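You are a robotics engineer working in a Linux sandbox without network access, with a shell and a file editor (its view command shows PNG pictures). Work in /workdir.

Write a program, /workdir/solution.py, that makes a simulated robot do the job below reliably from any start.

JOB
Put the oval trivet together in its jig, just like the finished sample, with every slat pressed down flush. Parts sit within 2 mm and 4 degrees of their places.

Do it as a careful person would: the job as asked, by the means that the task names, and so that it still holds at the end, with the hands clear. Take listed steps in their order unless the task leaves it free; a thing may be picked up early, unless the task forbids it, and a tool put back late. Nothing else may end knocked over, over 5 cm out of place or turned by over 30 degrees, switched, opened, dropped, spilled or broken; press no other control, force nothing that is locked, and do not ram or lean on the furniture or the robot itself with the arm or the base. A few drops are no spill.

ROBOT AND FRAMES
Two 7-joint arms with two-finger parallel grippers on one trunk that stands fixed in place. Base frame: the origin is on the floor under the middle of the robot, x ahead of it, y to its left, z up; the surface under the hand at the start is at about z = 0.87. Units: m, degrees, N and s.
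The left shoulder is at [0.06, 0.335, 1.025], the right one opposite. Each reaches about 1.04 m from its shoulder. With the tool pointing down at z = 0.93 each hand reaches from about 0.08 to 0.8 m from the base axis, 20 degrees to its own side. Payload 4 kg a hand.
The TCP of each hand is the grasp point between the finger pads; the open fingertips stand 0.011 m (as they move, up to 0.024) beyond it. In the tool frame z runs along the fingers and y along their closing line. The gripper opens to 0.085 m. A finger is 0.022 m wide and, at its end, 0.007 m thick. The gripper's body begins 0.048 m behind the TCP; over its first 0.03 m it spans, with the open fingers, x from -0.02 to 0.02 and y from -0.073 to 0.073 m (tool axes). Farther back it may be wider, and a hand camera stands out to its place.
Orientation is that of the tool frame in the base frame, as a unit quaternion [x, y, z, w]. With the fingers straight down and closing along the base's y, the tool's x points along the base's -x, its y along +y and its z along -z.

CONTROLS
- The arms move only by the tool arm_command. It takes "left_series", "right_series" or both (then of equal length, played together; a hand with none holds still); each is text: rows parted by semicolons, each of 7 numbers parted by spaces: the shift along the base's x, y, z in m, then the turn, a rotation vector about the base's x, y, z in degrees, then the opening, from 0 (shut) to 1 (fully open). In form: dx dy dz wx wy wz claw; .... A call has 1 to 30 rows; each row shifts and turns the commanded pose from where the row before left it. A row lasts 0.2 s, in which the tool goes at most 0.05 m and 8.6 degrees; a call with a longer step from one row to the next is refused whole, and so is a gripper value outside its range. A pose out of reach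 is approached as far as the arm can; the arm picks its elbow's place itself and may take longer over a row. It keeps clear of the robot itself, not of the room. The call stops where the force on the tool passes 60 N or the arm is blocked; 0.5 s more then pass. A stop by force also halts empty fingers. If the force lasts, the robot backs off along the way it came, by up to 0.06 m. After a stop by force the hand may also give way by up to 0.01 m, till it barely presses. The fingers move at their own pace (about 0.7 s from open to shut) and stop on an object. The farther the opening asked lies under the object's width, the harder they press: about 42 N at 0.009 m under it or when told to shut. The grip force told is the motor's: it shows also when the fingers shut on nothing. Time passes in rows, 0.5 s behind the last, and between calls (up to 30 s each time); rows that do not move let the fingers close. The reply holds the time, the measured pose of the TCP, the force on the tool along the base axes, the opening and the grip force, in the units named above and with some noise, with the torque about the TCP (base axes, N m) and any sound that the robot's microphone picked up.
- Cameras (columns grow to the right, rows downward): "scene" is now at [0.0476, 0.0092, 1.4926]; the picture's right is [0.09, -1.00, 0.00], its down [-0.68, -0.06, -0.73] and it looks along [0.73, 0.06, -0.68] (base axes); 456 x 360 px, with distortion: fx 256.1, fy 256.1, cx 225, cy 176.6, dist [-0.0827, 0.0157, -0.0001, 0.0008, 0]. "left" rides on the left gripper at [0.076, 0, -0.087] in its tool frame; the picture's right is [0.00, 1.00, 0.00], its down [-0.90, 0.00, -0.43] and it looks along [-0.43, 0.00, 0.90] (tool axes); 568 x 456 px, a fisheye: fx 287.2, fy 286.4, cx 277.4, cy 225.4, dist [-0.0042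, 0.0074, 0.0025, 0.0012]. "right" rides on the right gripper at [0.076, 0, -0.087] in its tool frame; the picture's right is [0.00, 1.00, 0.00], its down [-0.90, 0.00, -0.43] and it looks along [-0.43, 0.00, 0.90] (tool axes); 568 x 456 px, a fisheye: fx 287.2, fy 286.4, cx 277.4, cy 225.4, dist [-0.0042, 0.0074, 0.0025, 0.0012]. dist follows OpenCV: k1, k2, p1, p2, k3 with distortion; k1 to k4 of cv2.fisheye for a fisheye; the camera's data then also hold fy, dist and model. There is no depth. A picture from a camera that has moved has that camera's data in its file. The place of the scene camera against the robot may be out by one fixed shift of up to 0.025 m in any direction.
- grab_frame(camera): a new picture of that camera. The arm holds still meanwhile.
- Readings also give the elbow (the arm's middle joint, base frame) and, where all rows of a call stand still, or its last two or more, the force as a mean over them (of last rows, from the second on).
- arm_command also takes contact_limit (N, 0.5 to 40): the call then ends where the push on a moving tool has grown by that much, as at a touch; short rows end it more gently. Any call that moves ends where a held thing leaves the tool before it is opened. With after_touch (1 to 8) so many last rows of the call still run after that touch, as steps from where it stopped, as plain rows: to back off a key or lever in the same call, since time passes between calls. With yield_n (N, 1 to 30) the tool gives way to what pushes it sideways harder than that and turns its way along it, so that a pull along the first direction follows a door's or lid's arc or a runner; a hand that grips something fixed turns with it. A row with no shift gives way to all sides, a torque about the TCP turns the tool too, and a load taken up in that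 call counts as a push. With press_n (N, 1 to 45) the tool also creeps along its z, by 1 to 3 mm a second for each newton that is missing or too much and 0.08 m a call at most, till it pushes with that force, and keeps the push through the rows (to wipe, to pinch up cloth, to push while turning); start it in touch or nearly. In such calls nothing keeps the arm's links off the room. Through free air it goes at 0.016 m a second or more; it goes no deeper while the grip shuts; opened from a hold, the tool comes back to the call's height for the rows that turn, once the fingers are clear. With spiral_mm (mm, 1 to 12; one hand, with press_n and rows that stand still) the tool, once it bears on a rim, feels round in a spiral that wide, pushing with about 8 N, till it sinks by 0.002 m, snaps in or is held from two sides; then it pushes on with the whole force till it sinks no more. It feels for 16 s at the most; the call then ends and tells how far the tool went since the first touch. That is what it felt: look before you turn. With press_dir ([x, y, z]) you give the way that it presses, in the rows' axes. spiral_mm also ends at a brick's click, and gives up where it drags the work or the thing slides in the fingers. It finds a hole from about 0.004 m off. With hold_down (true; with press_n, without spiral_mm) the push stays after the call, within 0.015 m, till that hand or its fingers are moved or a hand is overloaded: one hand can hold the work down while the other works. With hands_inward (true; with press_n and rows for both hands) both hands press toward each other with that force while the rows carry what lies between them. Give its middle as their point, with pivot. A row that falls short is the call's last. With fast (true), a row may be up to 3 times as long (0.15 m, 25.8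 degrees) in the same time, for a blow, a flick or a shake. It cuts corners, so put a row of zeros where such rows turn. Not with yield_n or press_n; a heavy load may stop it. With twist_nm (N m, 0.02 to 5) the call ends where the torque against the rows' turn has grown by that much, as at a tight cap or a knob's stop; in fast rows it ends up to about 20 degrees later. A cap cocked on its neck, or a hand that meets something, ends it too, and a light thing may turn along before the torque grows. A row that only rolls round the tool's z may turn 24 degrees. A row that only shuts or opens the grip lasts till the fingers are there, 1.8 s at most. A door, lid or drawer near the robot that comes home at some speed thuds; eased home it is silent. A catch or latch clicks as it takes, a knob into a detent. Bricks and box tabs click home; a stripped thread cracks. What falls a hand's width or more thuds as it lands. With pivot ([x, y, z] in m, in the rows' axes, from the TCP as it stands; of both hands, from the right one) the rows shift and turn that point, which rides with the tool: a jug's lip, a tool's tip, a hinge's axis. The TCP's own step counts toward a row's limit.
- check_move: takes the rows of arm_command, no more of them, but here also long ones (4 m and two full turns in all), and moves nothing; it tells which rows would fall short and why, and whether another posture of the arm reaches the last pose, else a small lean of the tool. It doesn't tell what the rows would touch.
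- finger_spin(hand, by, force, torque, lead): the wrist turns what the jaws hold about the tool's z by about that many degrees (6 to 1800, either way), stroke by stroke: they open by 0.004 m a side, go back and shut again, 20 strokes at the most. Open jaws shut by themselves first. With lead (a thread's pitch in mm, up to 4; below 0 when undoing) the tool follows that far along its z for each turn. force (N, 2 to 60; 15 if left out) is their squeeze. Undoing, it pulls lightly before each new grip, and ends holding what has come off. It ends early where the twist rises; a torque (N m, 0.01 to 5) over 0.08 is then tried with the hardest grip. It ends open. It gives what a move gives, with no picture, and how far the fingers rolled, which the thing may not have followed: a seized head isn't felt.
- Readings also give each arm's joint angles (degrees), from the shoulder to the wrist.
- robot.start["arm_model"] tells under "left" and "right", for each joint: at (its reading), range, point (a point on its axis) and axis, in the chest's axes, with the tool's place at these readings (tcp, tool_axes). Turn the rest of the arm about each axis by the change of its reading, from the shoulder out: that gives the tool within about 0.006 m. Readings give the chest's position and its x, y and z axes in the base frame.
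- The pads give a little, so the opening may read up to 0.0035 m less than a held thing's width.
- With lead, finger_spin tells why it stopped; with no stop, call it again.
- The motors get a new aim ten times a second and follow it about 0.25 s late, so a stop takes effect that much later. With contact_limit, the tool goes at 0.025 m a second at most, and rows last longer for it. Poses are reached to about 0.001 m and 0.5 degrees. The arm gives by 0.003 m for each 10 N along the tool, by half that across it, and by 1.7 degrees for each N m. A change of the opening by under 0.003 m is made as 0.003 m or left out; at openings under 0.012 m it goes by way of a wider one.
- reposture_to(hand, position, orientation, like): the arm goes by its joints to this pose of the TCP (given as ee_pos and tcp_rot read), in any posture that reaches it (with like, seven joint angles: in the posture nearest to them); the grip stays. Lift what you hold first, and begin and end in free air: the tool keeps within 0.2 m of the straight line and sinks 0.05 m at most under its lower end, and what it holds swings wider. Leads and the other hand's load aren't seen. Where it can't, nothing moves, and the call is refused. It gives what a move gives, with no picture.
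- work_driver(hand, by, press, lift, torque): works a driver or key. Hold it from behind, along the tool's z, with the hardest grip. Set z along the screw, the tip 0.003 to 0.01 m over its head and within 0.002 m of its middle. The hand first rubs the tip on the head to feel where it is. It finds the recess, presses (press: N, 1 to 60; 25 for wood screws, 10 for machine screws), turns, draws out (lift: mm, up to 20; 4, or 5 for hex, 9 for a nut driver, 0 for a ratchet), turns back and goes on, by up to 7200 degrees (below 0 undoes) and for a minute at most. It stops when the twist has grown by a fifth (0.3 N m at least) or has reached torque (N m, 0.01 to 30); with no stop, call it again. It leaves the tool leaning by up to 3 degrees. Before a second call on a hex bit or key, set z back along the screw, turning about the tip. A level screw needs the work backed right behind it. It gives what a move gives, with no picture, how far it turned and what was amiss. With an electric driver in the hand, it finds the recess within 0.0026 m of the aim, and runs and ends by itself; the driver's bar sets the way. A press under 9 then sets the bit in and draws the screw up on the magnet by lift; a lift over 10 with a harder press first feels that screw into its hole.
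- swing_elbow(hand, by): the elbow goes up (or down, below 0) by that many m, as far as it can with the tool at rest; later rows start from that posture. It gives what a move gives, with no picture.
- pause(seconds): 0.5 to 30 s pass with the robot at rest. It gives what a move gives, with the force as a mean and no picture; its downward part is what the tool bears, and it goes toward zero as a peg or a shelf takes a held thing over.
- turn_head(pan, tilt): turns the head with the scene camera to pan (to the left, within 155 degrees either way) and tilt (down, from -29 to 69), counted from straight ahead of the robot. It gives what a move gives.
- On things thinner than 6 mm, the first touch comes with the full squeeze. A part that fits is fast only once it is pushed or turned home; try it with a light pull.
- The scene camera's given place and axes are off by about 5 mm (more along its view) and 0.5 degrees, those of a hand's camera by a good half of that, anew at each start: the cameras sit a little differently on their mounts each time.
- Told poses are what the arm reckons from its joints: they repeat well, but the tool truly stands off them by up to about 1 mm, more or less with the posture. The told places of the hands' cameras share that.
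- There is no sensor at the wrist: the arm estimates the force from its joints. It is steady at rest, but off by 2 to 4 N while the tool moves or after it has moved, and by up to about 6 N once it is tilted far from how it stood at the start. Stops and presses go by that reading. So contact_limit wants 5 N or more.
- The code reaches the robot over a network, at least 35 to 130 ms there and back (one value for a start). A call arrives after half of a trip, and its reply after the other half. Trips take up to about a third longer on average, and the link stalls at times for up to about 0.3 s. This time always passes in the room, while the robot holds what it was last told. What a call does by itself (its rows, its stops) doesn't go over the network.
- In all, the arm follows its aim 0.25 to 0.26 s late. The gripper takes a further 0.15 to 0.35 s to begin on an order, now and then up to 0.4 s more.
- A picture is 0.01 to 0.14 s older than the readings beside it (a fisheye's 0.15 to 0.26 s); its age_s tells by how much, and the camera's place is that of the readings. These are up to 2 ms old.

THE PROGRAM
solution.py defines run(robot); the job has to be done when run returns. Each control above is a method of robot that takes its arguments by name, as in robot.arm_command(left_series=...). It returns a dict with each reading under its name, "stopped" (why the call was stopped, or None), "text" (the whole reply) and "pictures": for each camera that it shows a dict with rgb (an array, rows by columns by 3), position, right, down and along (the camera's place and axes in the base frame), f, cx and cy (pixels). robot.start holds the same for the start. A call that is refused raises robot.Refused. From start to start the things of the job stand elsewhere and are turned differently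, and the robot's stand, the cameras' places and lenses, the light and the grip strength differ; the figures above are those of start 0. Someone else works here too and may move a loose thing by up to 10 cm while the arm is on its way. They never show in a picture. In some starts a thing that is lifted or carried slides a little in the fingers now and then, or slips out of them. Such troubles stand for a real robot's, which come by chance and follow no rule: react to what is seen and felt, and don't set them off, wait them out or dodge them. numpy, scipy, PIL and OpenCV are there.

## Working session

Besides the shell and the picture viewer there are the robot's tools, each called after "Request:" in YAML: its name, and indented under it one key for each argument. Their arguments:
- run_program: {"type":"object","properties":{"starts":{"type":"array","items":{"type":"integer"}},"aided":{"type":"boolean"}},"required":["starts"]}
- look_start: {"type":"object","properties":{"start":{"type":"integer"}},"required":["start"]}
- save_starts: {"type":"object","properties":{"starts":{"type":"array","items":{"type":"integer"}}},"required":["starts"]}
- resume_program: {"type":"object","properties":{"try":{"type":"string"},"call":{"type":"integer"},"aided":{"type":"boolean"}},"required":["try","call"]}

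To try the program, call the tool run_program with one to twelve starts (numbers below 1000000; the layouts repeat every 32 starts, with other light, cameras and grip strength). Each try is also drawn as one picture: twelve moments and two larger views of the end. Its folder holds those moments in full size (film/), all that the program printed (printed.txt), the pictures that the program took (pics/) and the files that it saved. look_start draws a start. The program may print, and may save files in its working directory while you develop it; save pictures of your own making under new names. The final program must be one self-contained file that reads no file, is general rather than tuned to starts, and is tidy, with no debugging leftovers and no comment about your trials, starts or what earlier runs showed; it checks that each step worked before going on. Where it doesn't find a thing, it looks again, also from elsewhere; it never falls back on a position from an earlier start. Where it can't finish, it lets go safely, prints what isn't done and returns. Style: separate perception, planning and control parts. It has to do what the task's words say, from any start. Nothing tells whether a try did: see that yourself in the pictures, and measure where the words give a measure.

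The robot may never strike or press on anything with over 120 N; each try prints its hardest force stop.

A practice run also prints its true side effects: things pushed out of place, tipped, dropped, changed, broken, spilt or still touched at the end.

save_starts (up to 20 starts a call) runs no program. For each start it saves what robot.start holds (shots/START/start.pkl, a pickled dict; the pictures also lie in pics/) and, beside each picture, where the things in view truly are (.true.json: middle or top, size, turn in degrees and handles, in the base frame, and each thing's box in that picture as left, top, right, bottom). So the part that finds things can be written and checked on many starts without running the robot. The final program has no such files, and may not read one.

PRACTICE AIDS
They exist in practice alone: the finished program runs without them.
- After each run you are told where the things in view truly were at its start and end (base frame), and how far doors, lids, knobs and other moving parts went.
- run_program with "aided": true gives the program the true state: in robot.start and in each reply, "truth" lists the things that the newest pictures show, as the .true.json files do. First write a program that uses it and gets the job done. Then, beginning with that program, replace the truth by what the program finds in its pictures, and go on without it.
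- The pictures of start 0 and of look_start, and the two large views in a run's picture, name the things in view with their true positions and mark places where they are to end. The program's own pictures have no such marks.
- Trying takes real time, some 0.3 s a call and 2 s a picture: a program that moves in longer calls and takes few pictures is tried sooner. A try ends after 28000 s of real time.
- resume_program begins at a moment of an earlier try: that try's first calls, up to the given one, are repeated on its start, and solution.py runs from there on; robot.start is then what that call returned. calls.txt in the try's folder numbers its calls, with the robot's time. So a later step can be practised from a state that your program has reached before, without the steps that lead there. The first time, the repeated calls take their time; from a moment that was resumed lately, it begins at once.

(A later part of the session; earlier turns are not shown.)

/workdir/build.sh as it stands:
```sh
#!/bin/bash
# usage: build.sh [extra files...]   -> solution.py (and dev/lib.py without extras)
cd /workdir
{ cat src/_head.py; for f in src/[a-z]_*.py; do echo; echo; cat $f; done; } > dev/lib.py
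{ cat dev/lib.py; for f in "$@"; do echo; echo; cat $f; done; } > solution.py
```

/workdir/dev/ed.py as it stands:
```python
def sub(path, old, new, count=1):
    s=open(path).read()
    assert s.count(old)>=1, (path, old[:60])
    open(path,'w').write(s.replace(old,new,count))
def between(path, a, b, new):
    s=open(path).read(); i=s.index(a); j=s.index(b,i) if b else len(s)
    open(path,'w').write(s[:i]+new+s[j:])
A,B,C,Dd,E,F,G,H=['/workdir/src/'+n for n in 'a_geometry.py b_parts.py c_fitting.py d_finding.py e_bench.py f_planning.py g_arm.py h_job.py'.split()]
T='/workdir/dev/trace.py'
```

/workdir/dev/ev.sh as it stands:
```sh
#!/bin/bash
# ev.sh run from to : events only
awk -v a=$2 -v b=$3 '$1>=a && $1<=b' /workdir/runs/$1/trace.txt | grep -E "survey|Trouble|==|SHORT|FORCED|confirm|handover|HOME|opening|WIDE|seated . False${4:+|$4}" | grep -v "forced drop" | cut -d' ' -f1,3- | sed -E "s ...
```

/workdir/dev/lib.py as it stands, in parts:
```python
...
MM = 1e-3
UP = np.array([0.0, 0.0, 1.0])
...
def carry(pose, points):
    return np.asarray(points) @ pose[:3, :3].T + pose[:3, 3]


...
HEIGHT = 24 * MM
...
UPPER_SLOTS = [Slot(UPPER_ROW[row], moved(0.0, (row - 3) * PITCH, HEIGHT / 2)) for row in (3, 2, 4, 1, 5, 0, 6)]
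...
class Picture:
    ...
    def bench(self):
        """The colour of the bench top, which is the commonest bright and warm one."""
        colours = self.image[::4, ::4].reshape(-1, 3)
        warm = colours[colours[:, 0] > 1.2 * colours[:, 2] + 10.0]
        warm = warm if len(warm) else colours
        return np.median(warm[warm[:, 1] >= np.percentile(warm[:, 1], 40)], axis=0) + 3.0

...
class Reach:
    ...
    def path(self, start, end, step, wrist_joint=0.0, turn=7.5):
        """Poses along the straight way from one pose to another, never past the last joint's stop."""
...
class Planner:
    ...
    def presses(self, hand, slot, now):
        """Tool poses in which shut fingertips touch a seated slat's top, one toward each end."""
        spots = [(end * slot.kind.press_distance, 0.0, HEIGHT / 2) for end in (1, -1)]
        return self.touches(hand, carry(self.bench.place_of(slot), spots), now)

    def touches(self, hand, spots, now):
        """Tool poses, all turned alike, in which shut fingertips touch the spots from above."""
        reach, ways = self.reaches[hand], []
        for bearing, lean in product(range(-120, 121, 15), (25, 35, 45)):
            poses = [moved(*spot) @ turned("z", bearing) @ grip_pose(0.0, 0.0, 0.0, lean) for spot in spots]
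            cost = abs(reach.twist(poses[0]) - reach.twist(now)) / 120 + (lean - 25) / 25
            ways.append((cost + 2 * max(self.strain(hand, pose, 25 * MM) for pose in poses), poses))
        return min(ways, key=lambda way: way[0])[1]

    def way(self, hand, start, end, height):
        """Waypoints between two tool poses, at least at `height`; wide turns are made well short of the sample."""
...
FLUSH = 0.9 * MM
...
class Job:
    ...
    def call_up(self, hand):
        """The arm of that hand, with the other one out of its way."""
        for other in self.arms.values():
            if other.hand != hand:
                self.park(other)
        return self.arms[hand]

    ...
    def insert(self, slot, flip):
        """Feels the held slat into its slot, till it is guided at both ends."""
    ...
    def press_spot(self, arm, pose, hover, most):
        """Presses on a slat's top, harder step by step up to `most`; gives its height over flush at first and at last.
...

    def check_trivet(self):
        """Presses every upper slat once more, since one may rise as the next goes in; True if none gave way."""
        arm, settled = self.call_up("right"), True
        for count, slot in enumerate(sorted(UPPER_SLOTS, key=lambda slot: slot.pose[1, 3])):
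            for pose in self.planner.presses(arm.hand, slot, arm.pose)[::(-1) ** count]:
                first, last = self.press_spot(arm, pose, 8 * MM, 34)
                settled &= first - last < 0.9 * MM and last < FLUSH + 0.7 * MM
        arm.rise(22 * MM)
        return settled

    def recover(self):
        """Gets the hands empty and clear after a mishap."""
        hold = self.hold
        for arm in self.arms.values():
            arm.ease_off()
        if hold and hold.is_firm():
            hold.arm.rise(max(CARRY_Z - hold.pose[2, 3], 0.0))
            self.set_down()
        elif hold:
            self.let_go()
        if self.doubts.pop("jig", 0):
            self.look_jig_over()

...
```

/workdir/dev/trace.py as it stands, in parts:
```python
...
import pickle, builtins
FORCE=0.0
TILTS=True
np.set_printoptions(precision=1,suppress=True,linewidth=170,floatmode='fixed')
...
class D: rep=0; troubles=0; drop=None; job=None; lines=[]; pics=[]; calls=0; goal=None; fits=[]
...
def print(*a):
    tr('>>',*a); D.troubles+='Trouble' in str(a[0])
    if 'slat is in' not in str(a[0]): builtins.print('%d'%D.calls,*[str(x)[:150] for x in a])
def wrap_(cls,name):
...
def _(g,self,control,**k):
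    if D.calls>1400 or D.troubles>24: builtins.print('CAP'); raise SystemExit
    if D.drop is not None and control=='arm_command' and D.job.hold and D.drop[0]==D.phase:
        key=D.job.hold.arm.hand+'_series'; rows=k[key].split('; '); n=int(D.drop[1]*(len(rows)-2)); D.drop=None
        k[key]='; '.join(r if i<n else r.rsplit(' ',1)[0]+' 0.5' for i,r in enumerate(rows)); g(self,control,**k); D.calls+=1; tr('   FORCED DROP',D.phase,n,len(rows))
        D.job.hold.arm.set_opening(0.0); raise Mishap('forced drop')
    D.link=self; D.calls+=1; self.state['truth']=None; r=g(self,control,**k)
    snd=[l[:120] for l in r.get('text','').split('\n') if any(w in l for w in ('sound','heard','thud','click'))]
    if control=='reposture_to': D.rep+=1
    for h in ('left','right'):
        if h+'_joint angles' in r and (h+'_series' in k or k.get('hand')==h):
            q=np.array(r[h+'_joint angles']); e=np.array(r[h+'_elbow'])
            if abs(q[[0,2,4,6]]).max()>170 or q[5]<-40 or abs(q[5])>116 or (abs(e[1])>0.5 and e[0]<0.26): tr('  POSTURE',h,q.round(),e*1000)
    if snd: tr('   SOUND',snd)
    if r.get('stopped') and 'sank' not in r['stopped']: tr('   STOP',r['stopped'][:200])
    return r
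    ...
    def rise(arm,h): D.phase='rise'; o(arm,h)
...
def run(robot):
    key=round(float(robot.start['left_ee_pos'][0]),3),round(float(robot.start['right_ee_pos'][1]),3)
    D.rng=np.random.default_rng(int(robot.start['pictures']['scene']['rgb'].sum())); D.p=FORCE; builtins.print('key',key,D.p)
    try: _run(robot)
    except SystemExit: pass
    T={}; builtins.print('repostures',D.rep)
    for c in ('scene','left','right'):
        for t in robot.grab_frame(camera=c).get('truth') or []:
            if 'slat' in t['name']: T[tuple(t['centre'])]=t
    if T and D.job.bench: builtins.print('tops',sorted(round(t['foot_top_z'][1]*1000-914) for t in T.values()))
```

```bash
cd /workdir; cat /tmp/bn/out.txt; for r in 022_start40 022_start11; do awk '/to 5$/{f=1} f' runs/$r/trace.txt | grep -E "==|press" | sed -E 's/F \[ *([-0-9.]+) +([-0-9.]+) +[-0-9.]+\]/F\1,\2/; s/ +/ /g; s/\[ /[/; s/from .* to/to/; s/press //; s/roll.*cost//' | cut -d' ' -f3- | awk '/^==/{printf "\n"} {printf "%s | ",$0}' | head -8; echo; done
```

```text
FALSE 80 020_start13 long walnut [641. -27. 903.] 31 59
38 017_start8 649 cherry trive 78 906 99.0 0
74 020_start13 692 long walnut  36 924 99.0 0
76 020_start13 801 long walnut  36 927 99.0 0
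77 020_start13 895 padauk trive 5 939 99.0 0
78 020_start13 949 long walnut  10 911 99.0 0
79 020_start13 949 long walnut  26 942 99.0 0
82 020_start13 1161 padauk trive 39 908 99.0 0
85 020_start13 1172 long walnut  37 930 99.0 0
88 020_start13 1296 long walnut  37 929 99.0 0
89 020_start13 1401 short maple  11 907 99.0 0
92 020_start13 1401 long walnut  42 929 99.0 0
101 020_start14 948 short walnut 38 893 99.0 0
113 020_start2 774 short walnut 0 882 2.6 8
ok 135 of 148 notfound 12 time 35.3

== padauk right tooth 17 lean 35  0.9 to 5 | 12: [0.6 -0.0 9.4 -0.6 0.0] F-1.6,-1.3 00000 u11/1 | 24: [0.2 -0.2 2.5 -2.2 -0.2] F-5.3,-2.5 00001 u4/2 | 9: -0.4 F-1.9,-2.9 30000 u2/1 | 18: -0.9 F-3.7,-4.4 30001 | 9: -0.7 F-3.6,-2.4 30001 | 18: -1.0 F-3.8,-2.4 20001 | 
== long walnut right tooth 17 lean 35  0.3 to 6 | 12: [1.2 -0.4 14.4 -0.5 0.1] F-2.4,-1.6 40001 u15/0 | 24: [0.2 -0.3 5.5 -1.3 0.1] F-4.1,-2.3 10004 u6/3 | S2: [-0.1 -0.2 5.5 -0.9 -0.2] F-5.2,-4.5 00004 u6/4 | 12: [-0.2 -0.2 5.5 -1.0 -0.2] F-3.8,-3.6 00004 u6/4 | 24: [0.2 -0.6 1.4 -1.3 -0.1] F-1.5,-0.8 00004 u2/1 u1/0 | 9: 0.7 F-1.8,-1.8 00103 u2/1 u1/1 | 18: -0.9 F-3.3,-2.4 00102 u1/0 | 9: -0.9 F-1.4,-2.2 00102 u1/0 | 18: -0.9 F-3.5,-2.6 00102 u1/0 | 
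== long walnut right tooth 17 lean 25  0.7 to 7 | 12: [0.7 -0.5 4.4 -0.1 0.2] F-2.9,-0.5 10105 u6/1 | 24: [0.8 -0.4 3.8 -1.0 0.1] F-6.2,-2.0 10106 u6/1 | 9: 3.4 F-0.2,0.0 10104 u1/0 u1/0 u6/2 | 18: -1.1 F-4.4,-2.4 20102 u2/1 u1/0 | 9: -1.1 F-1.5,-0.8 20102 u2/1 u1/0 | 18: -1.2 F-1.6,-1.6 20102 u2/1 u1/0 | 
== cherry right tooth 17 lean 25  0.5 to 8 | 12: [0.6 -0.2 11.6 0.5 0.2] F-4.1,-3.0 20105 u13/1 | 24: [1.2 0.0 4.5 -0.9 -0.0] F-5.1,-3.5 30102 u7/1 | S2: [1.1 -0.2 4.1 -1.5 -0.0] F2.0,4.4 30102 u7/1 | 12: [1.0 -0.3 3.9 -1.8 -0.4] F-1.7,1.4 30102 u6/0 | 24: [1.1 -0.3 3.5 -2.3 -0.5] F-4.8,-0.4 20102 u6/0 | 9: 1.1 F-1.9,-1.0 40102 u4/2 | 18: -0.1 F-5.0,-1.2 40101 u4/3 | 9: -0.5 F-4.5,0.9 30103 | 18: -0.7 F-4.9,-1.6 30103 u1/0 | 
== cherry right tooth 17 lean 25  0.7 to 9 | 12: [0.9 -0.0 13.4 0.2 0.2] F-3.6,-2.4 50003 u16/1 | 24: [1.5 0.2 6.7 -0.8 0.1] F-5.6,-4.1 40004 u1/0 u1/0 u1/0 u10/0 | S2: [1.1 -0.3 4.1 -0.1 0.3] F-1.6,1.0 50003 u1/0 u8/2 | 12: [1.1 -0.2 3.9 -0.2 0.3] F-2.4,0.5 50003 u1/0 u8/2 | 24: [1.3 0.1 3.3 -1.2 0.3] F-3.4,-0.8 50003 u1/0 u8/2 | 9: 2.9 F-3.8,-1.9 60003 u1/0 u1/0 u7/3 | 18: 2.4 F-3.5,-1.2 60002 u1/0 u1/1 u1/0 u7/3 | 9: 8.9 F-3.0,-1.8 50002 u1/0 u1/1 u1/0 u8/2 | 18: 8.5 F-3.2,-3.1 50002 u1/0 u1/1 u1/0 u7/2 | 9: 8.7 F-3.2,-0.6 50002 u1/0 u1/1 u1/0 u8/2 | S2: 1.9 F-1.2,-0.1 40003 u4/1 | 18: -1.2 F-0.7,-0.8 30002 u1/0 u1/1 | 26: -1.3 F-1.1,-1.5 30002 u1/0 u1/1 | 9: -1.2 F-5.6,-1.4 30002 u1/0 u1/0 | 18: -1.2 F-4.5,-1.4 30002 u1/0 | 26: -1.3 F-3.8,-0.7 30001 u1/0 | 
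== short walnut right tooth 17 lean 25  0.5 to 10 | 12: [0.5 1.5 12.1 -0.8 0.1] F-3.8,-0.6 30001 u13/0 u1/0 | 24: [0.9 0.1 4.0 -1.1 -0.6] F-1.3,-2.6 32001 u7/5 u1/0 | 9: 3.5 F-1.7,-0.2 33101 u7/6 u1/0 | 18: 2.8 F-3.7,-1.4 33011 u7/6 u1/0 | 9: 10.2 F-1.4,-2.5 33011 u7/6 u1/0 | 18: 0.7 F-1.6,0.6 32001 u1/0 | 9: -0.0 F-3.5,-0.4 32001 u2/2 | 18: -0.6 F-4.7,-0.4 32001 | 26: -0.6 F-6.0,-0.8 32001 | 
== short walnut right tooth 17 lean 25  0.6 to 11 | 12: [0.5 0.1 4.5 -0.2 -0.1] F-1.1,-0.2 32121 u9/3 | 24: [0.7 0.1 3.8 -1.4 -0.1] F-2.4,-0.9 32121 u9/3 | 9: 3.8 F-2.5,-0.9 32121 u8/5 | 18: 2.4 F-4.0,-1.9 33101 u1/1 u7/6 | 9: 2.4 F-0.4,0.6 33101 u3/1 | 18: -1.0 F-1.4,-1.3 33101 | 9: -1.1 F-4.3,0.2 32101 | 18: -1.1 F-3.2,-0.3 32101 | 26: -1.2 F-4.2,-1.2 32101 | 


== padauk right tooth 17 lean 25  0.6 to 5 | 12: [1.3 -0.1 13.6 2.1 -0.1] F0.8,0.7 40000 u14/2 | 24: [0.7 0.3 4.2 1.7 -0.3] F-2.1,-1.6 61110 u4/1 | 9: 0.6 F0.9,0.8 41101 | 18: -0.0 F-1.2,-0.7 11101 | 9: 0.0 F-1.4,-1.1 11101 | 18: -0.1 F-2.0,-1.5 11101 | 
== long walnut right tooth 17 lean 35  0.5 to 6 | 12: [1.5 -0.5 8.2 1.2 0.4] F2.5,-0.2 62100 u8/2 | 24: [2.2 -0.2 4.3 0.8 0.2] F-0.2,-1.2 92101 u6/3 u1/0 | 9: 10.1 F-1.1,1.6 72101 u8/2 u1/0 | 18: 0.4 F-1.2,0.8 21100 u2/1 | 9: -0.1 F-1.9,0.8 21100 u2/1 | 18: -0.1 F-3.6,0.5 21100 u2/1 | 
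== long walnut right tooth 17 lean 35  0.6 to 7 | 12: [1.0 0.8 9.5 -0.5 -0.2] F-0.4,-1.0 51102 u1/1 u10/1 | 24: [2.3 0.7 3.2 -2.1 -0.1] F-0.1,0.9 71000 u1/1 u6/4 | 9: 1.3 F-2.1,-0.7 71000 u1/1 u6/4 | 18: 1.2 F-2.9,-1.7 71000 u1/1 u6/4 | 9: 10.2 F-1.2,-0.4 61000 u1/1 u6/3 | 18: 0.1 F-3.3,-1.8 31001 u3/2 u1/0 | 9: -0.3 F-2.7,-1.4 31001 u3/2 u1/0 | 18: -0.4 F-2.1,-1.2 31001 u3/2 u1/0 | 26: -0.4 F-3.2,-1.1 31001 u3/2 | 
== cherry right tooth 17 lean 35  0.5 to 8 | 12: [0.9 -0.3 5.5 1.1 0.3] F-1.0,-0.3 71002 u1/0 u7/3 | 24: [1.5 -0.4 3.7 0.9 0.4] F-2.8,-0.9 61000 u1/0 u1/0 u6/4 | 9: 0.2 F-0.8,0.5 41000 | 18: -0.2 F-2.8,-0.8 21000 u2/1 | 9: -0.2 F-2.5,0.6 21000 u2/1 | 18: -0.3 F-1.7,0.8 21000 u2/1 | 
== cherry right tooth 17 lean 35  0.9 to 9 | 12: [0.3 0.3 17.2 -0.3 -0.1] F-1.4,0.5 21001 u19/0 u1/1 | 24: [1.9 0.6 8.7 -1.1 -0.2] F-2.9,-1.1 31001 u11/1 | S2: [2.0 0.1 2.9 0.9 0.0] F-0.9,1.7 61000 u6/4 | 12: [2.1 0.2 2.8 0.9 0.0] F-2.2,-0.2 61000 u6/4 | 24: [2.4 0.2 2.4 0.3 0.1] F-3.7,-0.6 71000 u6/4 | 9: 3.5 F-2.3,-0.8 51001 u1/0 u3/0 | 18: 1.0 F-2.4,-0.1 31001 u2/1 u1/1 u1/1 u1/1 | 9: -0.1 F-3.2,0.2 41001 u1/1 u1/0 | 18: -0.1 F-2.8,-0.4 41001 u1/1 u1/0 | 9: 0.4 F-0.3,-1.0 41001 u1/1 | 18: 0.1 F-2.5,-1.7 31001 u1/1 u1/0 | 26: 0.0 F-3.4,-2.5 31001 u2/1 u1/0 u1/0 u1/0 | 
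== short walnut right tooth 17 lean 25  0.5 to 10 | 12: [0.4 -0.9 11.1 0.8 0.2] F-2.2,-0.4 31041 u1/1 u13/2 u1/0 u1/0 | 24: [1.0 -0.2 8.5 -0.5 0.2] F-4.7,-1.2 31041 u2/1 u11/3 u1/0 u1/0 | S2: [0.7 -0.6 2.0 -1.7 -0.0] F4.2,4.1 32111 u1/1 u5/4 | 12: [0.6 -0.8 2.0 -1.7 0.4] F0.9,2.7 32111 u1/1 u5/4 | 24: [0.3 -0.8 1.3 -2.4 0.4] F-0.5,0.5 32101 u1/0 u4/3 | 9: 2.1 F0.4,1.2 32111 u1/0 u5/5 | 18: 1.6 F-1.1,0.8 32111 u1/0 u5/5 | 9: -0.1 F-1.0,-0.6 31101 u1/0 | 18: -0.4 F-3.5,-1.2 31101 u1/0 | 9: -0.4 F-1.1,-0.9 31101 u1/0 | 18: -0.5 F-2.6,-1.6 31101 u1/0 | 26: -0.6 F-1.8,-0.5 31101 u1/0 | 
== short walnut right tooth 17 lean 35  1.0 to 11 | 12: [1.7 0.1 12.7 -0.3 -0.2] F-0.7,0.4 31111 u1/0 u14/2 | 24: [1.8 0.1 -0.4 -2.8 0.1] F-4.5,-3.0 33301 u1/0 u2/2 | 9: 0.8 F-1.3,-0.2 33301 u1/0 u3/3 | 18: 0.5 F-2.4,-1.2 33201 u1/0 u2/3 | 9: 0.4 F-0.4,-0.3 33201 u1/0 | 18: 0.2 F-1.8,-1.5 32201 | 
```

```bash
cd /workdir; for r in 022_start40 022_start11; do awk '/== check/{f=1} f' runs/$r/trace.txt | grep -E "==|press" | awk '{for(i=1;i<=NF;i++) if($i ~ /^[0-9][0-9][0-9][0-9][0-9]$/) t=$i; if(t!=l) printf "%s:%s ",$1,t; l=t}'; echo; tail -3 runs/$r/trace.txt | cut -c1-100; tail -8 runs/$r/calls.txt | cut -c1-90; done; cat /tmp/x.py
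```

```text
729:32101 749:22101 789:12101 814:11101 
856 1362s    press 26: -0.7 F [-4.5 -4.2 25.5] 11101
859 1366s   checked True
860 1371s >> The trivet is together.
856 1362.2 s grab_frame
857 1363.3 s arm_command
858 1364.9 s arm_command
859 1366.0 s arm_command
860 1370.6 s arm_command
861 1370.6 s grab_frame
862 1370.7 s grab_frame
863 1370.7 s grab_frame
607:32201 618:31201 627:21201 663:21200 705:11200 712:11201 
734 1156s    press 26: -0.2 F [ 1.1 -0.6 25.3] 11201
736 1159s   checked True
737 1164s >> The trivet is together.
733 1156.1 s arm_command
734 1156.2 s grab_frame
735 1157.4 s arm_command
736 1159.1 s arm_command
737 1163.7 s arm_command
738 1163.8 s grab_frame
739 1164.0 s grab_frame
740 1164.1 s grab_frame
def run(robot):
    link=Link(robot); arm=Arm(link,'right'); arm.wanted_opening=0.0
    p0=arm.pose
    def say(t,look=False):
        T=''
        if look: T=[(t['name'][:7],t['centre'],t.get('tilt')) for t in robot.grab_frame(camera='right')['truth'] if 'padauk' in t['name'] or 'jig' in t['name'] or ('short maple' in t['name'] and t['centre'][0]<0.6)]
        print(t,((arm.pose[:3,3]-p0[:3,3])*1000).round(1),arm.reading('ft_force'),round(arm.opening*1000,1),T)
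    print(p0[:3,3]); say('start',True)
    arm.set_opening(0.0); say('shut',True)
    for i in range(9):
        arm.play([raised(arm.pose,2.5*MM)],2); say('up',i%3==2)
```

```bash
cd /workdir; python3 - <<'E'
import sys; sys.path.insert(0,'/workdir/dev')
from ed import *
between(H,"    def check_trivet","    def recover",'''    def check_trivet(self):
        """Presses on the crossings once more; True if none gave way.

        An upper slat may rise and a lower one may lean as the next goes in, and this sets both right.
        """
        arm, settled = self.call_up("right"), True
        for pose in self.planner.last_presses(arm.hand, arm.pose):
            first, last = self.press_spot(arm, pose, 8 * MM, 34)
            settled &= first - last < 0.9 * MM and last < FLUSH + 0.7 * MM
        arm.rise(22 * MM)
        return settled

''')
sub(F,'''    def touches(self''','''    def last_presses(self, hand, now):
        """Tool poses for pressing on both ends of every upper slat, to and fro, and then on the trivet's middle."""
        poses = [now]
        for count, slot in enumerate(sorted(UPPER_SLOTS, key=lambda slot: slot.pose[1, 3])):
            poses += self.presses(hand, slot, poses[-1])[::(-1) ** count]
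        return poses[1:] + self.touches(hand, [carry(self.bench.jig, HEIGHT * UP)], poses[-1])

    def touches(self''')
sub(T,"FORCE=0.0\nTILTS=True","FORCE=0.35\nTILTS=False")
sub(T,"for t in T.values()))","for t in T.values()),'tilts',sorted(t['tilt'] for t in T.values()))")
sub(T,"D.calls>1400","D.calls>1600")
sub(T,"if 'slat is in' not in str(a[0]): builtins","if 'slat is in' not in str(a[0]) and 'forced' not in str(a[0]): builtins")
sub(T,"str(x)[:150]","str(x)[:90]")
E
./build.sh dev/trace.py; python3 -c "import solution"; cp -r src /tmp/src_023
```

```text
(no output)
```

Request:
run_program:
  starts: [6,13,14,3,9,4]
  aided: true

```text
start 6: the program ran to its end; ended at 2816 s after 1274 calls; force stops 0; side effects: none; picture: runs/023_start6/film.png
truly, at the start (base frame, m): short maple trivet slat middle [0.473, 0.482, 0.891], turned 49.0 degrees; purpleheart trivet slat middle [0.563, 0.405, 0.891], turned -90.0 degrees; long maple trivet slat middle [0.615, 0.405, 0.891], turned -90.0 degrees; short maple trivet slat middle [0.752, 0.419, 0.891], turned -93.0 degrees; long maple trivet slat middle [0.695, 0.457, 0.891], turned 90.0 degrees; long walnut trivet slat middle [0.615, -0.079, 0.891], turned 0.0 degrees; short walnut trivet slat middle [0.555, -0.119, 0.891], turned -2.0 degrees; cherry trivet slat middle [0.615, -0.163, 0.891], turned 0.0 degrees; padauk trivet slat middle [0.615, -0.205, 0.891], turned 0.0 degrees; short walnut trivet slat middle [0.615, -0.247, 0.891], turned 0.0 degrees; long walnut trivet slat middle [0.615, -0.289, 0.891], turned 0.0 degrees; cherry trivet slat middle [0.615, -0.331, 0.891], turned 0.0 degrees; wooden mallet middle [0.648, -0.41, 0.89], turned -88.0 degrees; trivet jig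 middle [0.61, 0.1, 0.884], turned -90.0 degrees
truly, at the end (base frame, m): short maple trivet slat middle [0.678, 0.1, 0.902], turned -90.0 degrees; purpleheart trivet slat middle [0.61, 0.1, 0.902], turned -90.0 degrees; long maple trivet slat middle [0.644, 0.1, 0.902], turned -90.0 degrees; short maple trivet slat middle [0.542, 0.1, 0.902], turned 90.0 degrees; long maple trivet slat middle [0.577, 0.1, 0.902], turned 90.0 degrees; long walnut trivet slat middle [0.61, 0.134, 0.902], turned 0.0 degrees; short walnut trivet slat middle [0.61, -0.002, 0.902], turned 0.0 degrees; cherry trivet slat middle [0.61, 0.032, 0.902], turned 0.0 degrees; padauk trivet slat middle [0.61, 0.1, 0.902], turned 0.0 degrees; short walnut trivet slat middle [0.61, 0.202, 0.902], turned 0.0 degrees; long walnut trivet slat middle [0.61, 0.066, 0.902], turned 0.0 degrees; cherry trivet slat middle [0.61, 0.168, 0.902], turned 0.0 degrees; first trivet parts board middle [0.618, 0.405, 0.877], turned -90.0 degrees; wooden mallet middle [0.648, -0.41, 0.89], turned -88.0 degrees; second trivet parts board middle [0.616, -0.2, 0.877], turned -90.0 degrees; glue bottle middle [0.82, 0.75, 0.959], turned -70.0 degrees
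truly, parts that move: standing dowel slides from 0 (shut) to 21 (open) mm: 0 at the start, 0 to 0 on the way, 0 at the end
key (0.326, -0.577) 0.35
323 Trouble: the long maple slat is not between the fingers.
412 Trouble: the long maple slat is not between the fingers.
435 Trouble: the long maple slat is not between the fingers.
473 Trouble: the long maple slat is not between the fingers.
634 Trouble: the short maple slat is not between the fingers.
659 Trouble: the short maple slat is not between the fingers.
1271 The trivet is together.
repostures 123
tops [0, 0, 0, 0, 0, 0, 0, 0, 0, 0, 0] tilts [0, 0, 0, 0, 0, 0, 0, 0, 1, 1, 1]

start 13: the program ran to its end; ended at 1844 s after 910 calls; force stops 0; side effects: none; picture: runs/023_start13/film.png
truly, at the start (base frame, m): short maple trivet slat middle [0.49, 0.313, 0.891], turned -92.0 degrees; purpleheart trivet slat middle [0.542, 0.311, 0.891], turned -92.0 degrees; long maple trivet slat middle [0.594, 0.309, 0.891], turned -92.0 degrees; short maple trivet slat middle [0.646, 0.307, 0.891], turned -92.0 degrees; long maple trivet slat middle [0.698, 0.305, 0.891], turned -92.0 degrees; long walnut trivet slat middle [0.615, -0.179, 0.891], turned 0.0 degrees; short walnut trivet slat middle [0.615, -0.221, 0.891], turned 0.0 degrees; cherry trivet slat middle [0.615, -0.263, 0.891], turned 0.0 degrees; padauk trivet slat middle [0.615, -0.305, 0.891], turned 0.0 degrees; short walnut trivet slat middle [0.615, -0.347, 0.891], turned 0.0 degrees; long walnut trivet slat middle [0.615, -0.389, 0.891], turned 0.0 degrees; cherry trivet slat middle [0.615, -0.431, 0.891], turned 0.0 degrees; first trivet parts board middle [0.594, 0.309, 0.877], turned -92.0 degrees; trivet jig middle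 [0.61, 0.0, 0.884], turned -90.0 degrees
truly, at the end (base frame, m): short maple trivet slat middle [0.542, 0.0, 0.902], turned -90.0 degrees; purpleheart trivet slat middle [0.61, 0.0, 0.902], turned -90.0 degrees; long maple trivet slat middle [0.577, 0.0, 0.902], turned -90.0 degrees; short maple trivet slat middle [0.678, 0.0, 0.902], turned 90.0 degrees; long maple trivet slat middle [0.644, 0.0, 0.902], turned 90.0 degrees; long walnut trivet slat middle [0.61, -0.034, 0.902], turned 0.0 degrees; short walnut trivet slat middle [0.61, -0.102, 0.902], turned 0.0 degrees; cherry trivet slat middle [0.61, 0.068, 0.902], turned 0.0 degrees; padauk trivet slat middle [0.61, 0.0, 0.902], turned 0.0 degrees; short walnut trivet slat middle [0.61, 0.102, 0.902], turned 0.0 degrees; long walnut trivet slat middle [0.61, 0.034, 0.902], turned 0.0 degrees; cherry trivet slat middle [0.61, -0.068, 0.902], turned 0.0 degrees; first trivet parts board middle [0.594, 0.309, 0.877], turned -92.0 degrees; wooden mallet middle [0.648, -0.51, 0.89], turned -88.0 degrees; second trivet parts board middle [0.615, -0.302, 0.877], turned -90.0 degrees; glue bottle middle [0.82, 0.65, 0.959], turned -70.0 degrees
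truly, parts that move: standing dowel slides from 0 (shut) to 21 (open) mm: 0 at the start, 0 to 0 on the way, 0 at the end
key (0.346, -0.566) 0.35
907 The trivet is together.
repostures 69
tops [0, 0, 0, 0, 0, 0, 0, 0, 0, 0, 1] tilts [0, 0, 0, 0, 0, 0, 0, 0, 0, 0, 2]

start 14: the program ran to its end; ended at 2283 s after 1052 calls; force stops 0; side effects: none; picture: runs/023_start14/film.png
truly, at the start (base frame, m): short maple trivet slat middle [0.542, 0.331, 0.891], turned 98.0 degrees; purpleheart trivet slat middle [0.612, 0.377, 0.891], turned -94.0 degrees; long maple trivet slat middle [0.664, 0.373, 0.891], turned -94.0 degrees; short maple trivet slat middle [0.716, 0.37, 0.891], turned -94.0 degrees; long maple trivet slat middle [0.768, 0.366, 0.891], turned -94.0 degrees; long walnut trivet slat middle [0.665, -0.129, 0.891], turned 0.0 degrees; short walnut trivet slat middle [0.788, -0.18, 0.891], turned -176.0 degrees; cherry trivet slat middle [0.665, -0.213, 0.891], turned 0.0 degrees; padauk trivet slat middle [0.665, -0.255, 0.891], turned 0.0 degrees; short walnut trivet slat middle [0.665, -0.297, 0.891], turned 0.0 degrees; long walnut trivet slat middle [0.624, -0.339, 0.891], turned 0.0 degrees; cherry trivet slat middle [0.665, -0.381, 0.891], turned 0.0 degrees; trivet jig middle [0.66, 0.05, 0.884], turned -90.0 degrees; second trivet parts board middle [0.665, -0.255, 0.877], turned -90.0 degrees; first trivet parts board middle [0.664, 0.373, 0.877], turned -94.0 degrees
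truly, at the end (base frame, m): short maple trivet slat middle [0.724, 0.051, 0.902], turned -89.0 degrees; purpleheart trivet slat middle [0.657, 0.05, 0.902], turned 91.0 degrees; long maple trivet slat middle [0.69, 0.051, 0.902], turned 91.0 degrees; short maple trivet slat middle [0.589, 0.048, 0.902], turned 91.0 degrees; long maple trivet slat middle [0.622, 0.049, 0.902], turned -89.0 degrees; long walnut trivet slat middle [0.657, 0.016, 0.902], turned 1.0 degrees; short walnut trivet slat middle [0.659, -0.052, 0.902], turned -179.0 degrees; cherry trivet slat middle [0.658, -0.018, 0.902], turned 1.0 degrees; padauk trivet slat middle [0.656, 0.05, 0.902], turned 1.0 degrees; short walnut trivet slat middle [0.654, 0.152, 0.902], turned 1.0 degrees; long walnut trivet slat middle [0.656, 0.084, 0.902], turned 1.0 degrees; cherry trivet slat middle [0.655, 0.118, 0.902], turned 1.0 degrees; first trivet parts board middle [0.664, 0.374, 0.877], turned -94.0 degrees; wooden mallet middle [0.698, -0.46, 0.89], turned -88.0 degrees; second trivet parts board middle [0.667, -0.248, 0.877], turned -89.0 degrees
truly, parts that move: standing dowel slides from 0 (shut) to 21 (open) mm: 0 at the start, 0 to 0 on the way, 0 at the end; standing screw slides from 0 (shut) to 20 (open) mm: 0 at the start, 0 to 0 on the way, 0 at the end
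key (0.407, -0.11) 0.35
566 Trouble: the short walnut slat is not where it was.
785 Trouble: the long walnut slat has slid in the fingers.
849 Trouble: the long walnut slat is not where it was.
1049 The trivet is together.
repostures 82
tops [0, 0, 0, 0, 0, 0, 0, 0, 0, 0, 0, 0] tilts [0, 0, 0, 0, 0, 0, 0, 0, 0, 1, 1, 2]

start 3: the program ran to its end; ended at 1531 s after 783 calls; force stops 0; side effects: none; picture: runs/023_start3/film.png
truly, at the start (base frame, m): short maple trivet slat middle [0.427, 0.226, 0.891], turned -81.0 degrees; purpleheart trivet slat middle [0.478, 0.234, 0.891], turned -81.0 degrees; long maple trivet slat middle [0.53, 0.242, 0.891], turned -81.0 degrees; short maple trivet slat middle [0.581, 0.25, 0.891], turned -81.0 degrees; long maple trivet slat middle [0.632, 0.258, 0.891], turned -81.0 degrees; long walnut trivet slat middle [0.561, -0.277, 0.891], turned -1.0 degrees; short walnut trivet slat middle [0.648, -0.317, 0.891], turned 178.0 degrees; cherry trivet slat middle [0.56, -0.361, 0.891], turned -1.0 degrees; padauk trivet slat middle [0.56, -0.403, 0.891], turned -1.0 degrees; short walnut trivet slat middle [0.559, -0.445, 0.891], turned -1.0 degrees; long walnut trivet slat middle [0.559, -0.487, 0.891], turned -1.0 degrees; cherry trivet slat middle [0.558, -0.529, 0.891], turned -1.0 degrees; first trivet parts board middle [0.53, 0.242, 0.877], turned -81.0 degrees; trivet jig middle [0.56, -0.1, 0.884], turned -90.0 degrees; second trivet parts board middle [0.56, -0.403, 0.877], turned -91.0 degrees; finished sample middle [0.803, -0.063, 0.99], turned -90.0 degrees
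truly, at the end (base frame, m): short maple trivet slat middle [0.628, -0.1, 0.902], turned -90.0 degrees; purpleheart trivet slat middle [0.56, -0.1, 0.902], turned -90.0 degrees; long maple trivet slat middle [0.594, -0.1, 0.902], turned -90.0 degrees; short maple trivet slat middle [0.492, -0.1, 0.902], turned -90.0 degrees; long maple trivet slat middle [0.526, -0.1, 0.902], turned 90.0 degrees; long walnut trivet slat middle [0.56, -0.134, 0.902], turned 0.0 degrees; short walnut trivet slat middle [0.56, -0.202, 0.902], turned -180.0 degrees; cherry trivet slat middle [0.56, -0.032, 0.902], turned 0.0 degrees; padauk trivet slat middle [0.56, -0.1, 0.902], turned 0.0 degrees; short walnut trivet slat middle [0.56, 0.002, 0.902], turned 180.0 degrees; long walnut trivet slat middle [0.56, -0.066, 0.902], turned 0.0 degrees; cherry trivet slat middle [0.56, -0.168, 0.902], turned 0.0 degrees; second trivet parts board middle [0.56, -0.403, 0.877], turned -91.0 degrees; wooden mallet middle [0.598, -0.61, 0.89], turned -88.0 degrees; first trivet parts board middle [0.53, 0.242, 0.877], turned -81.0 degrees; glue bottle middle [0.77, 0.55, 0.959], turned -70.0 degrees
truly, parts that move: standing dowel slides from 0 (shut) to 21 (open) mm: 0 at the start, 0 to 0 on the way, 0 at the end
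key (0.442, -0.261) 0.35
780 The trivet is together.
repostures 50
tops [0, 0, 0, 0, 0, 0, 0, 0, 0, 0, 1] tilts [0, 0, 0, 0, 0, 0, 0, 0, 0, 1, 1]

start 9: the program ran to its end; ended at 1350 s after 641 calls; force stops 0; side effects: none; picture: runs/023_start9/film.png
truly, at the start (base frame, m): short maple trivet slat middle [0.532, 0.313, 0.891], turned -84.0 degrees; purpleheart trivet slat middle [0.613, 0.305, 0.891], turned -90.0 degrees; long maple trivet slat middle [0.665, 0.305, 0.891], turned -90.0 degrees; short maple trivet slat middle [0.717, 0.305, 0.891], turned -90.0 degrees; long maple trivet slat middle [0.769, 0.305, 0.891], turned -90.0 degrees; long walnut trivet slat middle [0.665, -0.179, 0.891], turned 0.0 degrees; short walnut trivet slat middle [0.804, -0.192, 0.891], turned -79.0 degrees; cherry trivet slat middle [0.665, -0.263, 0.891], turned 0.0 degrees; padauk trivet slat middle [0.665, -0.305, 0.891], turned 0.0 degrees; short walnut trivet slat middle [0.665, -0.347, 0.891], turned 0.0 degrees; long walnut trivet slat middle [0.665, -0.389, 0.891], turned 0.0 degrees; cherry trivet slat middle [0.665, -0.431, 0.891], turned 0.0 degrees; first trivet parts board middle [0.665, 0.305, 0.877], turned -90.0 degrees; trivet jig middle [0.66, 0.0, 0.884], turned -90.0 degrees
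truly, at the end (base frame, m): short maple trivet slat middle [0.593, 0.0, 0.902], turned -90.0 degrees; purpleheart trivet slat middle [0.66, 0.0, 0.902], turned 90.0 degrees; long maple trivet slat middle [0.626, 0.0, 0.902], turned 90.0 degrees; short maple trivet slat middle [0.728, 0.0, 0.902], turned -90.0 degrees; long maple trivet slat middle [0.694, 0.0, 0.902], turned -90.0 degrees; long walnut trivet slat middle [0.66, 0.034, 0.902], turned 0.0 degrees; short walnut trivet slat middle [0.821, -0.218, 0.876], turned -89.0 degrees; cherry trivet slat middle [0.66, -0.068, 0.902], turned 0.0 degrees; padauk trivet slat middle [0.66, 0.0, 0.902], turned 0.0 degrees; short walnut trivet slat middle [0.66, -0.102, 0.902], turned 0.0 degrees; long walnut trivet slat middle [0.66, -0.034, 0.902], turned 0.0 degrees; cherry trivet slat middle [0.66, 0.068, 0.902], turned 0.0 degrees; first trivet parts board middle [0.665, 0.305, 0.877], turned -90.0 degrees; second trivet parts board middle [0.664, -0.297, 0.877], turned -90.0 degrees; wooden mallet middle [0.698, -0.51, 0.89], turned -88.0 degrees; glue bottle middle [0.87, 0.65, 0.959], turned -70.0 degrees
truly, parts that move: standing dowel slides from 0 (shut) to 21 (open) mm: 0 at the start, 0 to 0 on the way, 0 at the end; standing screw slides from 0 (shut) to 20 (open) mm: 0 at the start, 0 to 0 on the way, 0 at the end
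key (0.43, -0.565) 0.35
560 Trouble: the padauk slat is not where it was.
638 Not done. These slats are not in the jig: short walnut.
repostures 52
tops [-32, 0, 0, 0, 0, 0, 0, 0, 1, 1, 1] tilts [0, 0, 0, 0, 0, 0, 0, 1, 1, 2, 90]

start 4: the program ran to its end; ended at 2554 s after 1154 calls; force stops 0; side effects: none; picture: runs/023_start4/film.png
truly, at the start (base frame, m): short maple trivet slat middle [0.578, 0.255, 0.891], turned -90.0 degrees; purpleheart trivet slat middle [0.63, 0.255, 0.891], turned -90.0 degrees; long maple trivet slat middle [0.682, 0.255, 0.891], turned -90.0 degrees; short maple trivet slat middle [0.805, 0.156, 0.891], turned 86.0 degrees; long maple trivet slat middle [0.786, 0.254, 0.891], turned -90.0 degrees; long walnut trivet slat middle [0.665, -0.229, 0.891], turned 0.0 degrees; short walnut trivet slat middle [0.665, -0.271, 0.891], turned 0.0 degrees; cherry trivet slat middle [0.665, -0.313, 0.891], turned 0.0 degrees; padauk trivet slat middle [0.665, -0.355, 0.891], turned 0.0 degrees; short walnut trivet slat middle [0.665, -0.397, 0.891], turned 0.0 degrees; long walnut trivet slat middle [0.665, -0.439, 0.891], turned 0.0 degrees; cherry trivet slat middle [0.665, -0.481, 0.891], turned 0.0 degrees; air filter door middle [0.249, -0.89, 1.33], turned to 0.0 degrees (shut 0.0, open 110.0)
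truly, at the end (base frame, m): short maple trivet slat middle [0.728, -0.05, 0.902], turned -90.0 degrees; purpleheart trivet slat middle [0.66, -0.05, 0.902], turned 90.0 degrees; long maple trivet slat middle [0.694, -0.05, 0.902], turned 90.0 degrees; short maple trivet slat middle [0.592, -0.05, 0.902], turned 90.0 degrees; long maple trivet slat middle [0.627, -0.05, 0.902], turned -90.0 degrees; long walnut trivet slat middle [0.66, -0.016, 0.902], turned 180.0 degrees; short walnut trivet slat middle [0.66, -0.152, 0.902], turned 0.0 degrees; cherry trivet slat middle [0.66, 0.018, 0.902], turned -180.0 degrees; padauk trivet slat middle [0.66, -0.05, 0.902], turned 0.0 degrees; short walnut trivet slat middle [0.66, 0.052, 0.902], turned 180.0 degrees; long walnut trivet slat middle [0.66, -0.084, 0.902], turned 0.0 degrees; cherry trivet slat middle [0.66, -0.118, 0.902], turned 0.0 degrees; second trivet parts board middle [0.665, -0.354, 0.877], turned -90.0 degrees; wooden mallet middle [0.698, -0.56, 0.89], turned -88.0 degrees; first trivet parts board middle [0.683, 0.255, 0.877], turned -90.0 degrees; glue bottle middle [0.87, 0.6, 0.959], turned -70.0 degrees
truly, parts that move: air filter door turns from 0 (shut) to 110 (open) degrees: 0 at the start, 0 to 0 on the way, 0 at the end; standing dowel slides from 0 (shut) to 21 (open) mm: 0 at the start, 0 to 0 on the way, 0 at the end; standing screw slides from 0 (shut) to 20 (open) mm: 0 at the start, 0 to 0 on the way, 0 at the end
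key (0.351, -0.592) 0.35
236 Trouble: the left arm was stopped: stopped in row 7 (left hand): the held thing left the t
713 Trouble: the long walnut slat is not where it was.
781 Trouble: the long walnut slat is not between the fingers.
1151 The trivet is together.
repostures 114
tops [0, 0, 0, 0, 0, 0, 0, 0, 0, 0, 0] tilts [0, 0, 0, 0, 0, 0, 0, 0, 0, 1, 1]
```

```bash
cd /workdir; dev/ev.sh 023_start9 380 2000; echo; dev/ev.sh 023_start6 300 680 | cut -c1-140
```

```text
403 == cherry right t 17 l 35 r 0 op 26 c 0.5 from [664.8 -430.8 891.1] to 9
406 confirm True (0.84 1.00 99) [0.2 -0.1 -0.1 0 0 0.1] true-est [0 -0.1 0]
437 == short walnut right t 17 l 25 r 0 op 26 c 0.5 from [664.6 -347 891.8] to 10
440 confirm True (0.71 1.00 76) [0.1 0.5 -0 -0 -0 0.4] true-est [0.2 -0.4 -0.8]
444 FORCED DROP rise 4 8
458 survey [664.7 -346.7] new ['short walnut [665 -371 890] h0 q1'] 
458 == short walnut right t 17 l 35 r 18 op 26 c 1.9 from [803.9 -191.7 891] to 10
463 confirm True (0.96 0.87 77) [-0.1 0.2 0.1 -0.1 -0 0.2] true-est [-0.2 -0.2 -0.1]
467 FORCED DROP rise 5 8
483 survey [804.6 -192.2] new ['short walnut [821 -218 876] h91 q3'] 
483 == short walnut right t -17 l 25 r 12 op 38 c 5.6 from [664.9 -370.7 889.6] to [499.6 -0 876]
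486 confirm True (0.95 0.98 150) [-0 -0 0.2 0.2 0 0] true-est [0.2 -0.6 -0.1]
490 handover ('0.8', ([380, 100, 950, -35.2, -35.2, 84.9]), 'left', '-46')
510 == short walnut left t 17 l 35 r 0 op 26 c 0.7 from [499.7 -0.1 882] to 10
519 confirm True (0.92 1.00 76) [-1.1 -0.4 0.2 0 0 0.5] true-est [1.2 0.1 -0.2]
556 == padauk right t -17 l 25 r 24 op 32 c 6.3 from [652.9 -153.9 884.2] to 5
560 confirm False (0.57 0.09 231) [-0 -1 0.2 0.4 -0 -0.1] true-est [1.1 2.4 -1.7]
560 !! padauk slat is not where it was.
571 survey [652.9 -153.9] new ['padauk [653 -151 882] h1 q0'] 
571 == padauk right t -17 l 35 r 24 op 32 c 3.9 from [653.2 -151.4 882] to 5
576 confirm True (0.95 0.76 182) [0.4 -0.2 -0.1 0.3 0.1 0.1] true-est [0.4 -0.3 0.1]
626 survey [662.3 0.3] new ['short walnut [820 -218 876] h91 q3'] 
637 survey [662.3 0.3] new ['short walnut [821 -218 876] h92 q3'] 

301 FORCED DROP rise 3 6
315 survey [574.4 100.1] new ['long maple [571 101 905] h90 q3'] 
315 == long maple right t -17 l 25 r -24 op 31 c 10.2 from [571.1 100.7 905.4] to [449.7 100.2 876]
320 confirm True (0.88 0.85 335) [-0.8 -0 -0.5 -0.2 0 0.1] true-est [0.1 0.4 0.4]
323 opening 0
323 !! long maple slat is not between the fingers.
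341 survey [568.3 102.6] new ['long maple [571 101 905] h90 q3'] 
341 == DRAG long maple left [0 60 0] 5.4
361 survey [571.5 160.5] new ['long maple [572 101 905] h90 q3'] 
361 == DRAG long maple left [25 0 -0] 12.8
380 survey [596.8 100.6] new ['long maple [571 101 905] h90 q3'] 
380 == DRAG long maple right [-25 0 0] 12.8
406 survey [546.5 100.7] new ['long maple [570 101 906] h90 q3'] 
406 == long maple left t -17 l 25 r 24 op 38 c 6.1 from [570.1 100.7 905.8] to [449.7 100.2 876]
409 confirm True (0.89 0.82 325) [-0.7 0.4 -0.1 -0.2 0 -0] true-est [0 0.3 -0.1]
412 opening 0
412 !! long maple slat is not between the fingers.
428 survey [571.7 99.9] new ['long maple [572 100 905] h90 q3'] 
428 == long maple left t -51 l 15 r 24 op 31 c 10.2 from [571.8 100.5 904.6] to [449.7 100.2 876]
432 confirm True (0.89 0.90 335) [-0.3 0.4 -0.2 -0.1 0.1 0.1] true-est [-0.2 0.1 -0.3]
435 opening 0
435 !! long maple slat is not between the fingers.
450 survey [569 101.7] new [] missing ['long maple']
461 survey [609.7 100.4] new ['long maple [572 101 905] h90 q3'] 
461 == long maple right t -51 l 15 r -24 op 31 c 12.1 from [571.8 100.6 904.9] to [449.7 100.2 876]
466 confirm True (0.88 0.83 314) [0.2 0.2 0.4 -0.1 0.1 0.1] true-est [-0.9 0.4 -1]
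473 opening 0
473 !! long maple slat is not between the fingers.
490 survey [568.6 102.3] new [] missing ['long maple']
501 survey [609.7 100.4] new ['long maple [572 101 905] h90 q3'] 
501 == long maple right t -85 l 35 r -24 op 31 c 12.8 from [571.6 100.5 904.6] to [449.7 100.2 876]
506 confirm True (0.86 0.81 342) [-0.3 0.2 0 0.1 -0.1 0] true-est [-0.3 0.2 -0.6]
510 handover ('0.2', ([380, -100, 950, 35.2, 35.2, 84.9]), 'left', '17')
533 == long maple right t 17 l 35 r 0 op 26 c 0.6 from [450 100.5 882] to 3
541 confirm True (0.78 0.82 169) [0.6 0.2 0.2 0.1 -0 0.1] true-est [-0.1 -0.2 -0.2]
571 == short maple left t 17 l 25 r 0 op 26 c 0.2 from [751.8 419.6 891] to 4
579 confirm True (0.88 0.76 132) [-0.5 0.2 -0 -0 0.1 -0.1] true-est [-0.1 -0.4 0]
583 FORCED DROP rise 4 8
599 survey [751.9 418.8] new ['short maple [756 422 886] h78 q3'] 
599 == short maple left t -17 l 25 r -12 op 38 c 5.5 from [755.8 422.1 885.6] to [449.7 100.2 876]
604 confirm True (0.86 0.80 231) [-0.7 0.4 -0.1 0 -0 0] true-est [-0.2 0.2 -0.5]
608 handover ('0.7', ([380, -100, 950, 35.2, -35.2, -84.9]), 'right', '-51')
609 FORCED DROP carry 3 26
625 survey [474.3 102.8] new ['short maple [641 413 887] h89 q3'] 
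625 == short maple left t -17 l 25 r 0 op 38 c 4.3 from [641.5 412.9 886.8] to [449.7 100.2 876]
630 confirm True (0.95 0.90 177) [0.6 0.9 -0 -0 -0.3 -0] true-est [-0.5 0.9 -0.5]
634 opening 0.038
634 !! short maple slat is not between the fingers.
649 survey [641.3 413.2] new ['short maple [643 414 886] h89 q3'] 
649 == short maple left t -17 l 35 r 0 op 38 c 4.7 from [643 413.9 885.8] to [449.7 100.2 876]
655 confirm True (0.95 0.89 171) [-0.3 0.2 0.4 -0.1 -0 -0] true-est [-0.6 0.6 -0.3]
659 opening 0.0376
659 !! short maple slat is not between the fingers.
673 survey [642.3 413.7] new ['short maple [644 414 886] h89 q3'] 
673 == short maple left t -51 l 15 r 0 op 38 c 6.3 from [643.8 413.9 885.8] to [449.7 100.2 876]
678 confirm True (0.95 0.88 187) [-0.6 0.2 -0.1 -0.1 0.1 -0] true-est [-0.3 0.5 -0.2]
```

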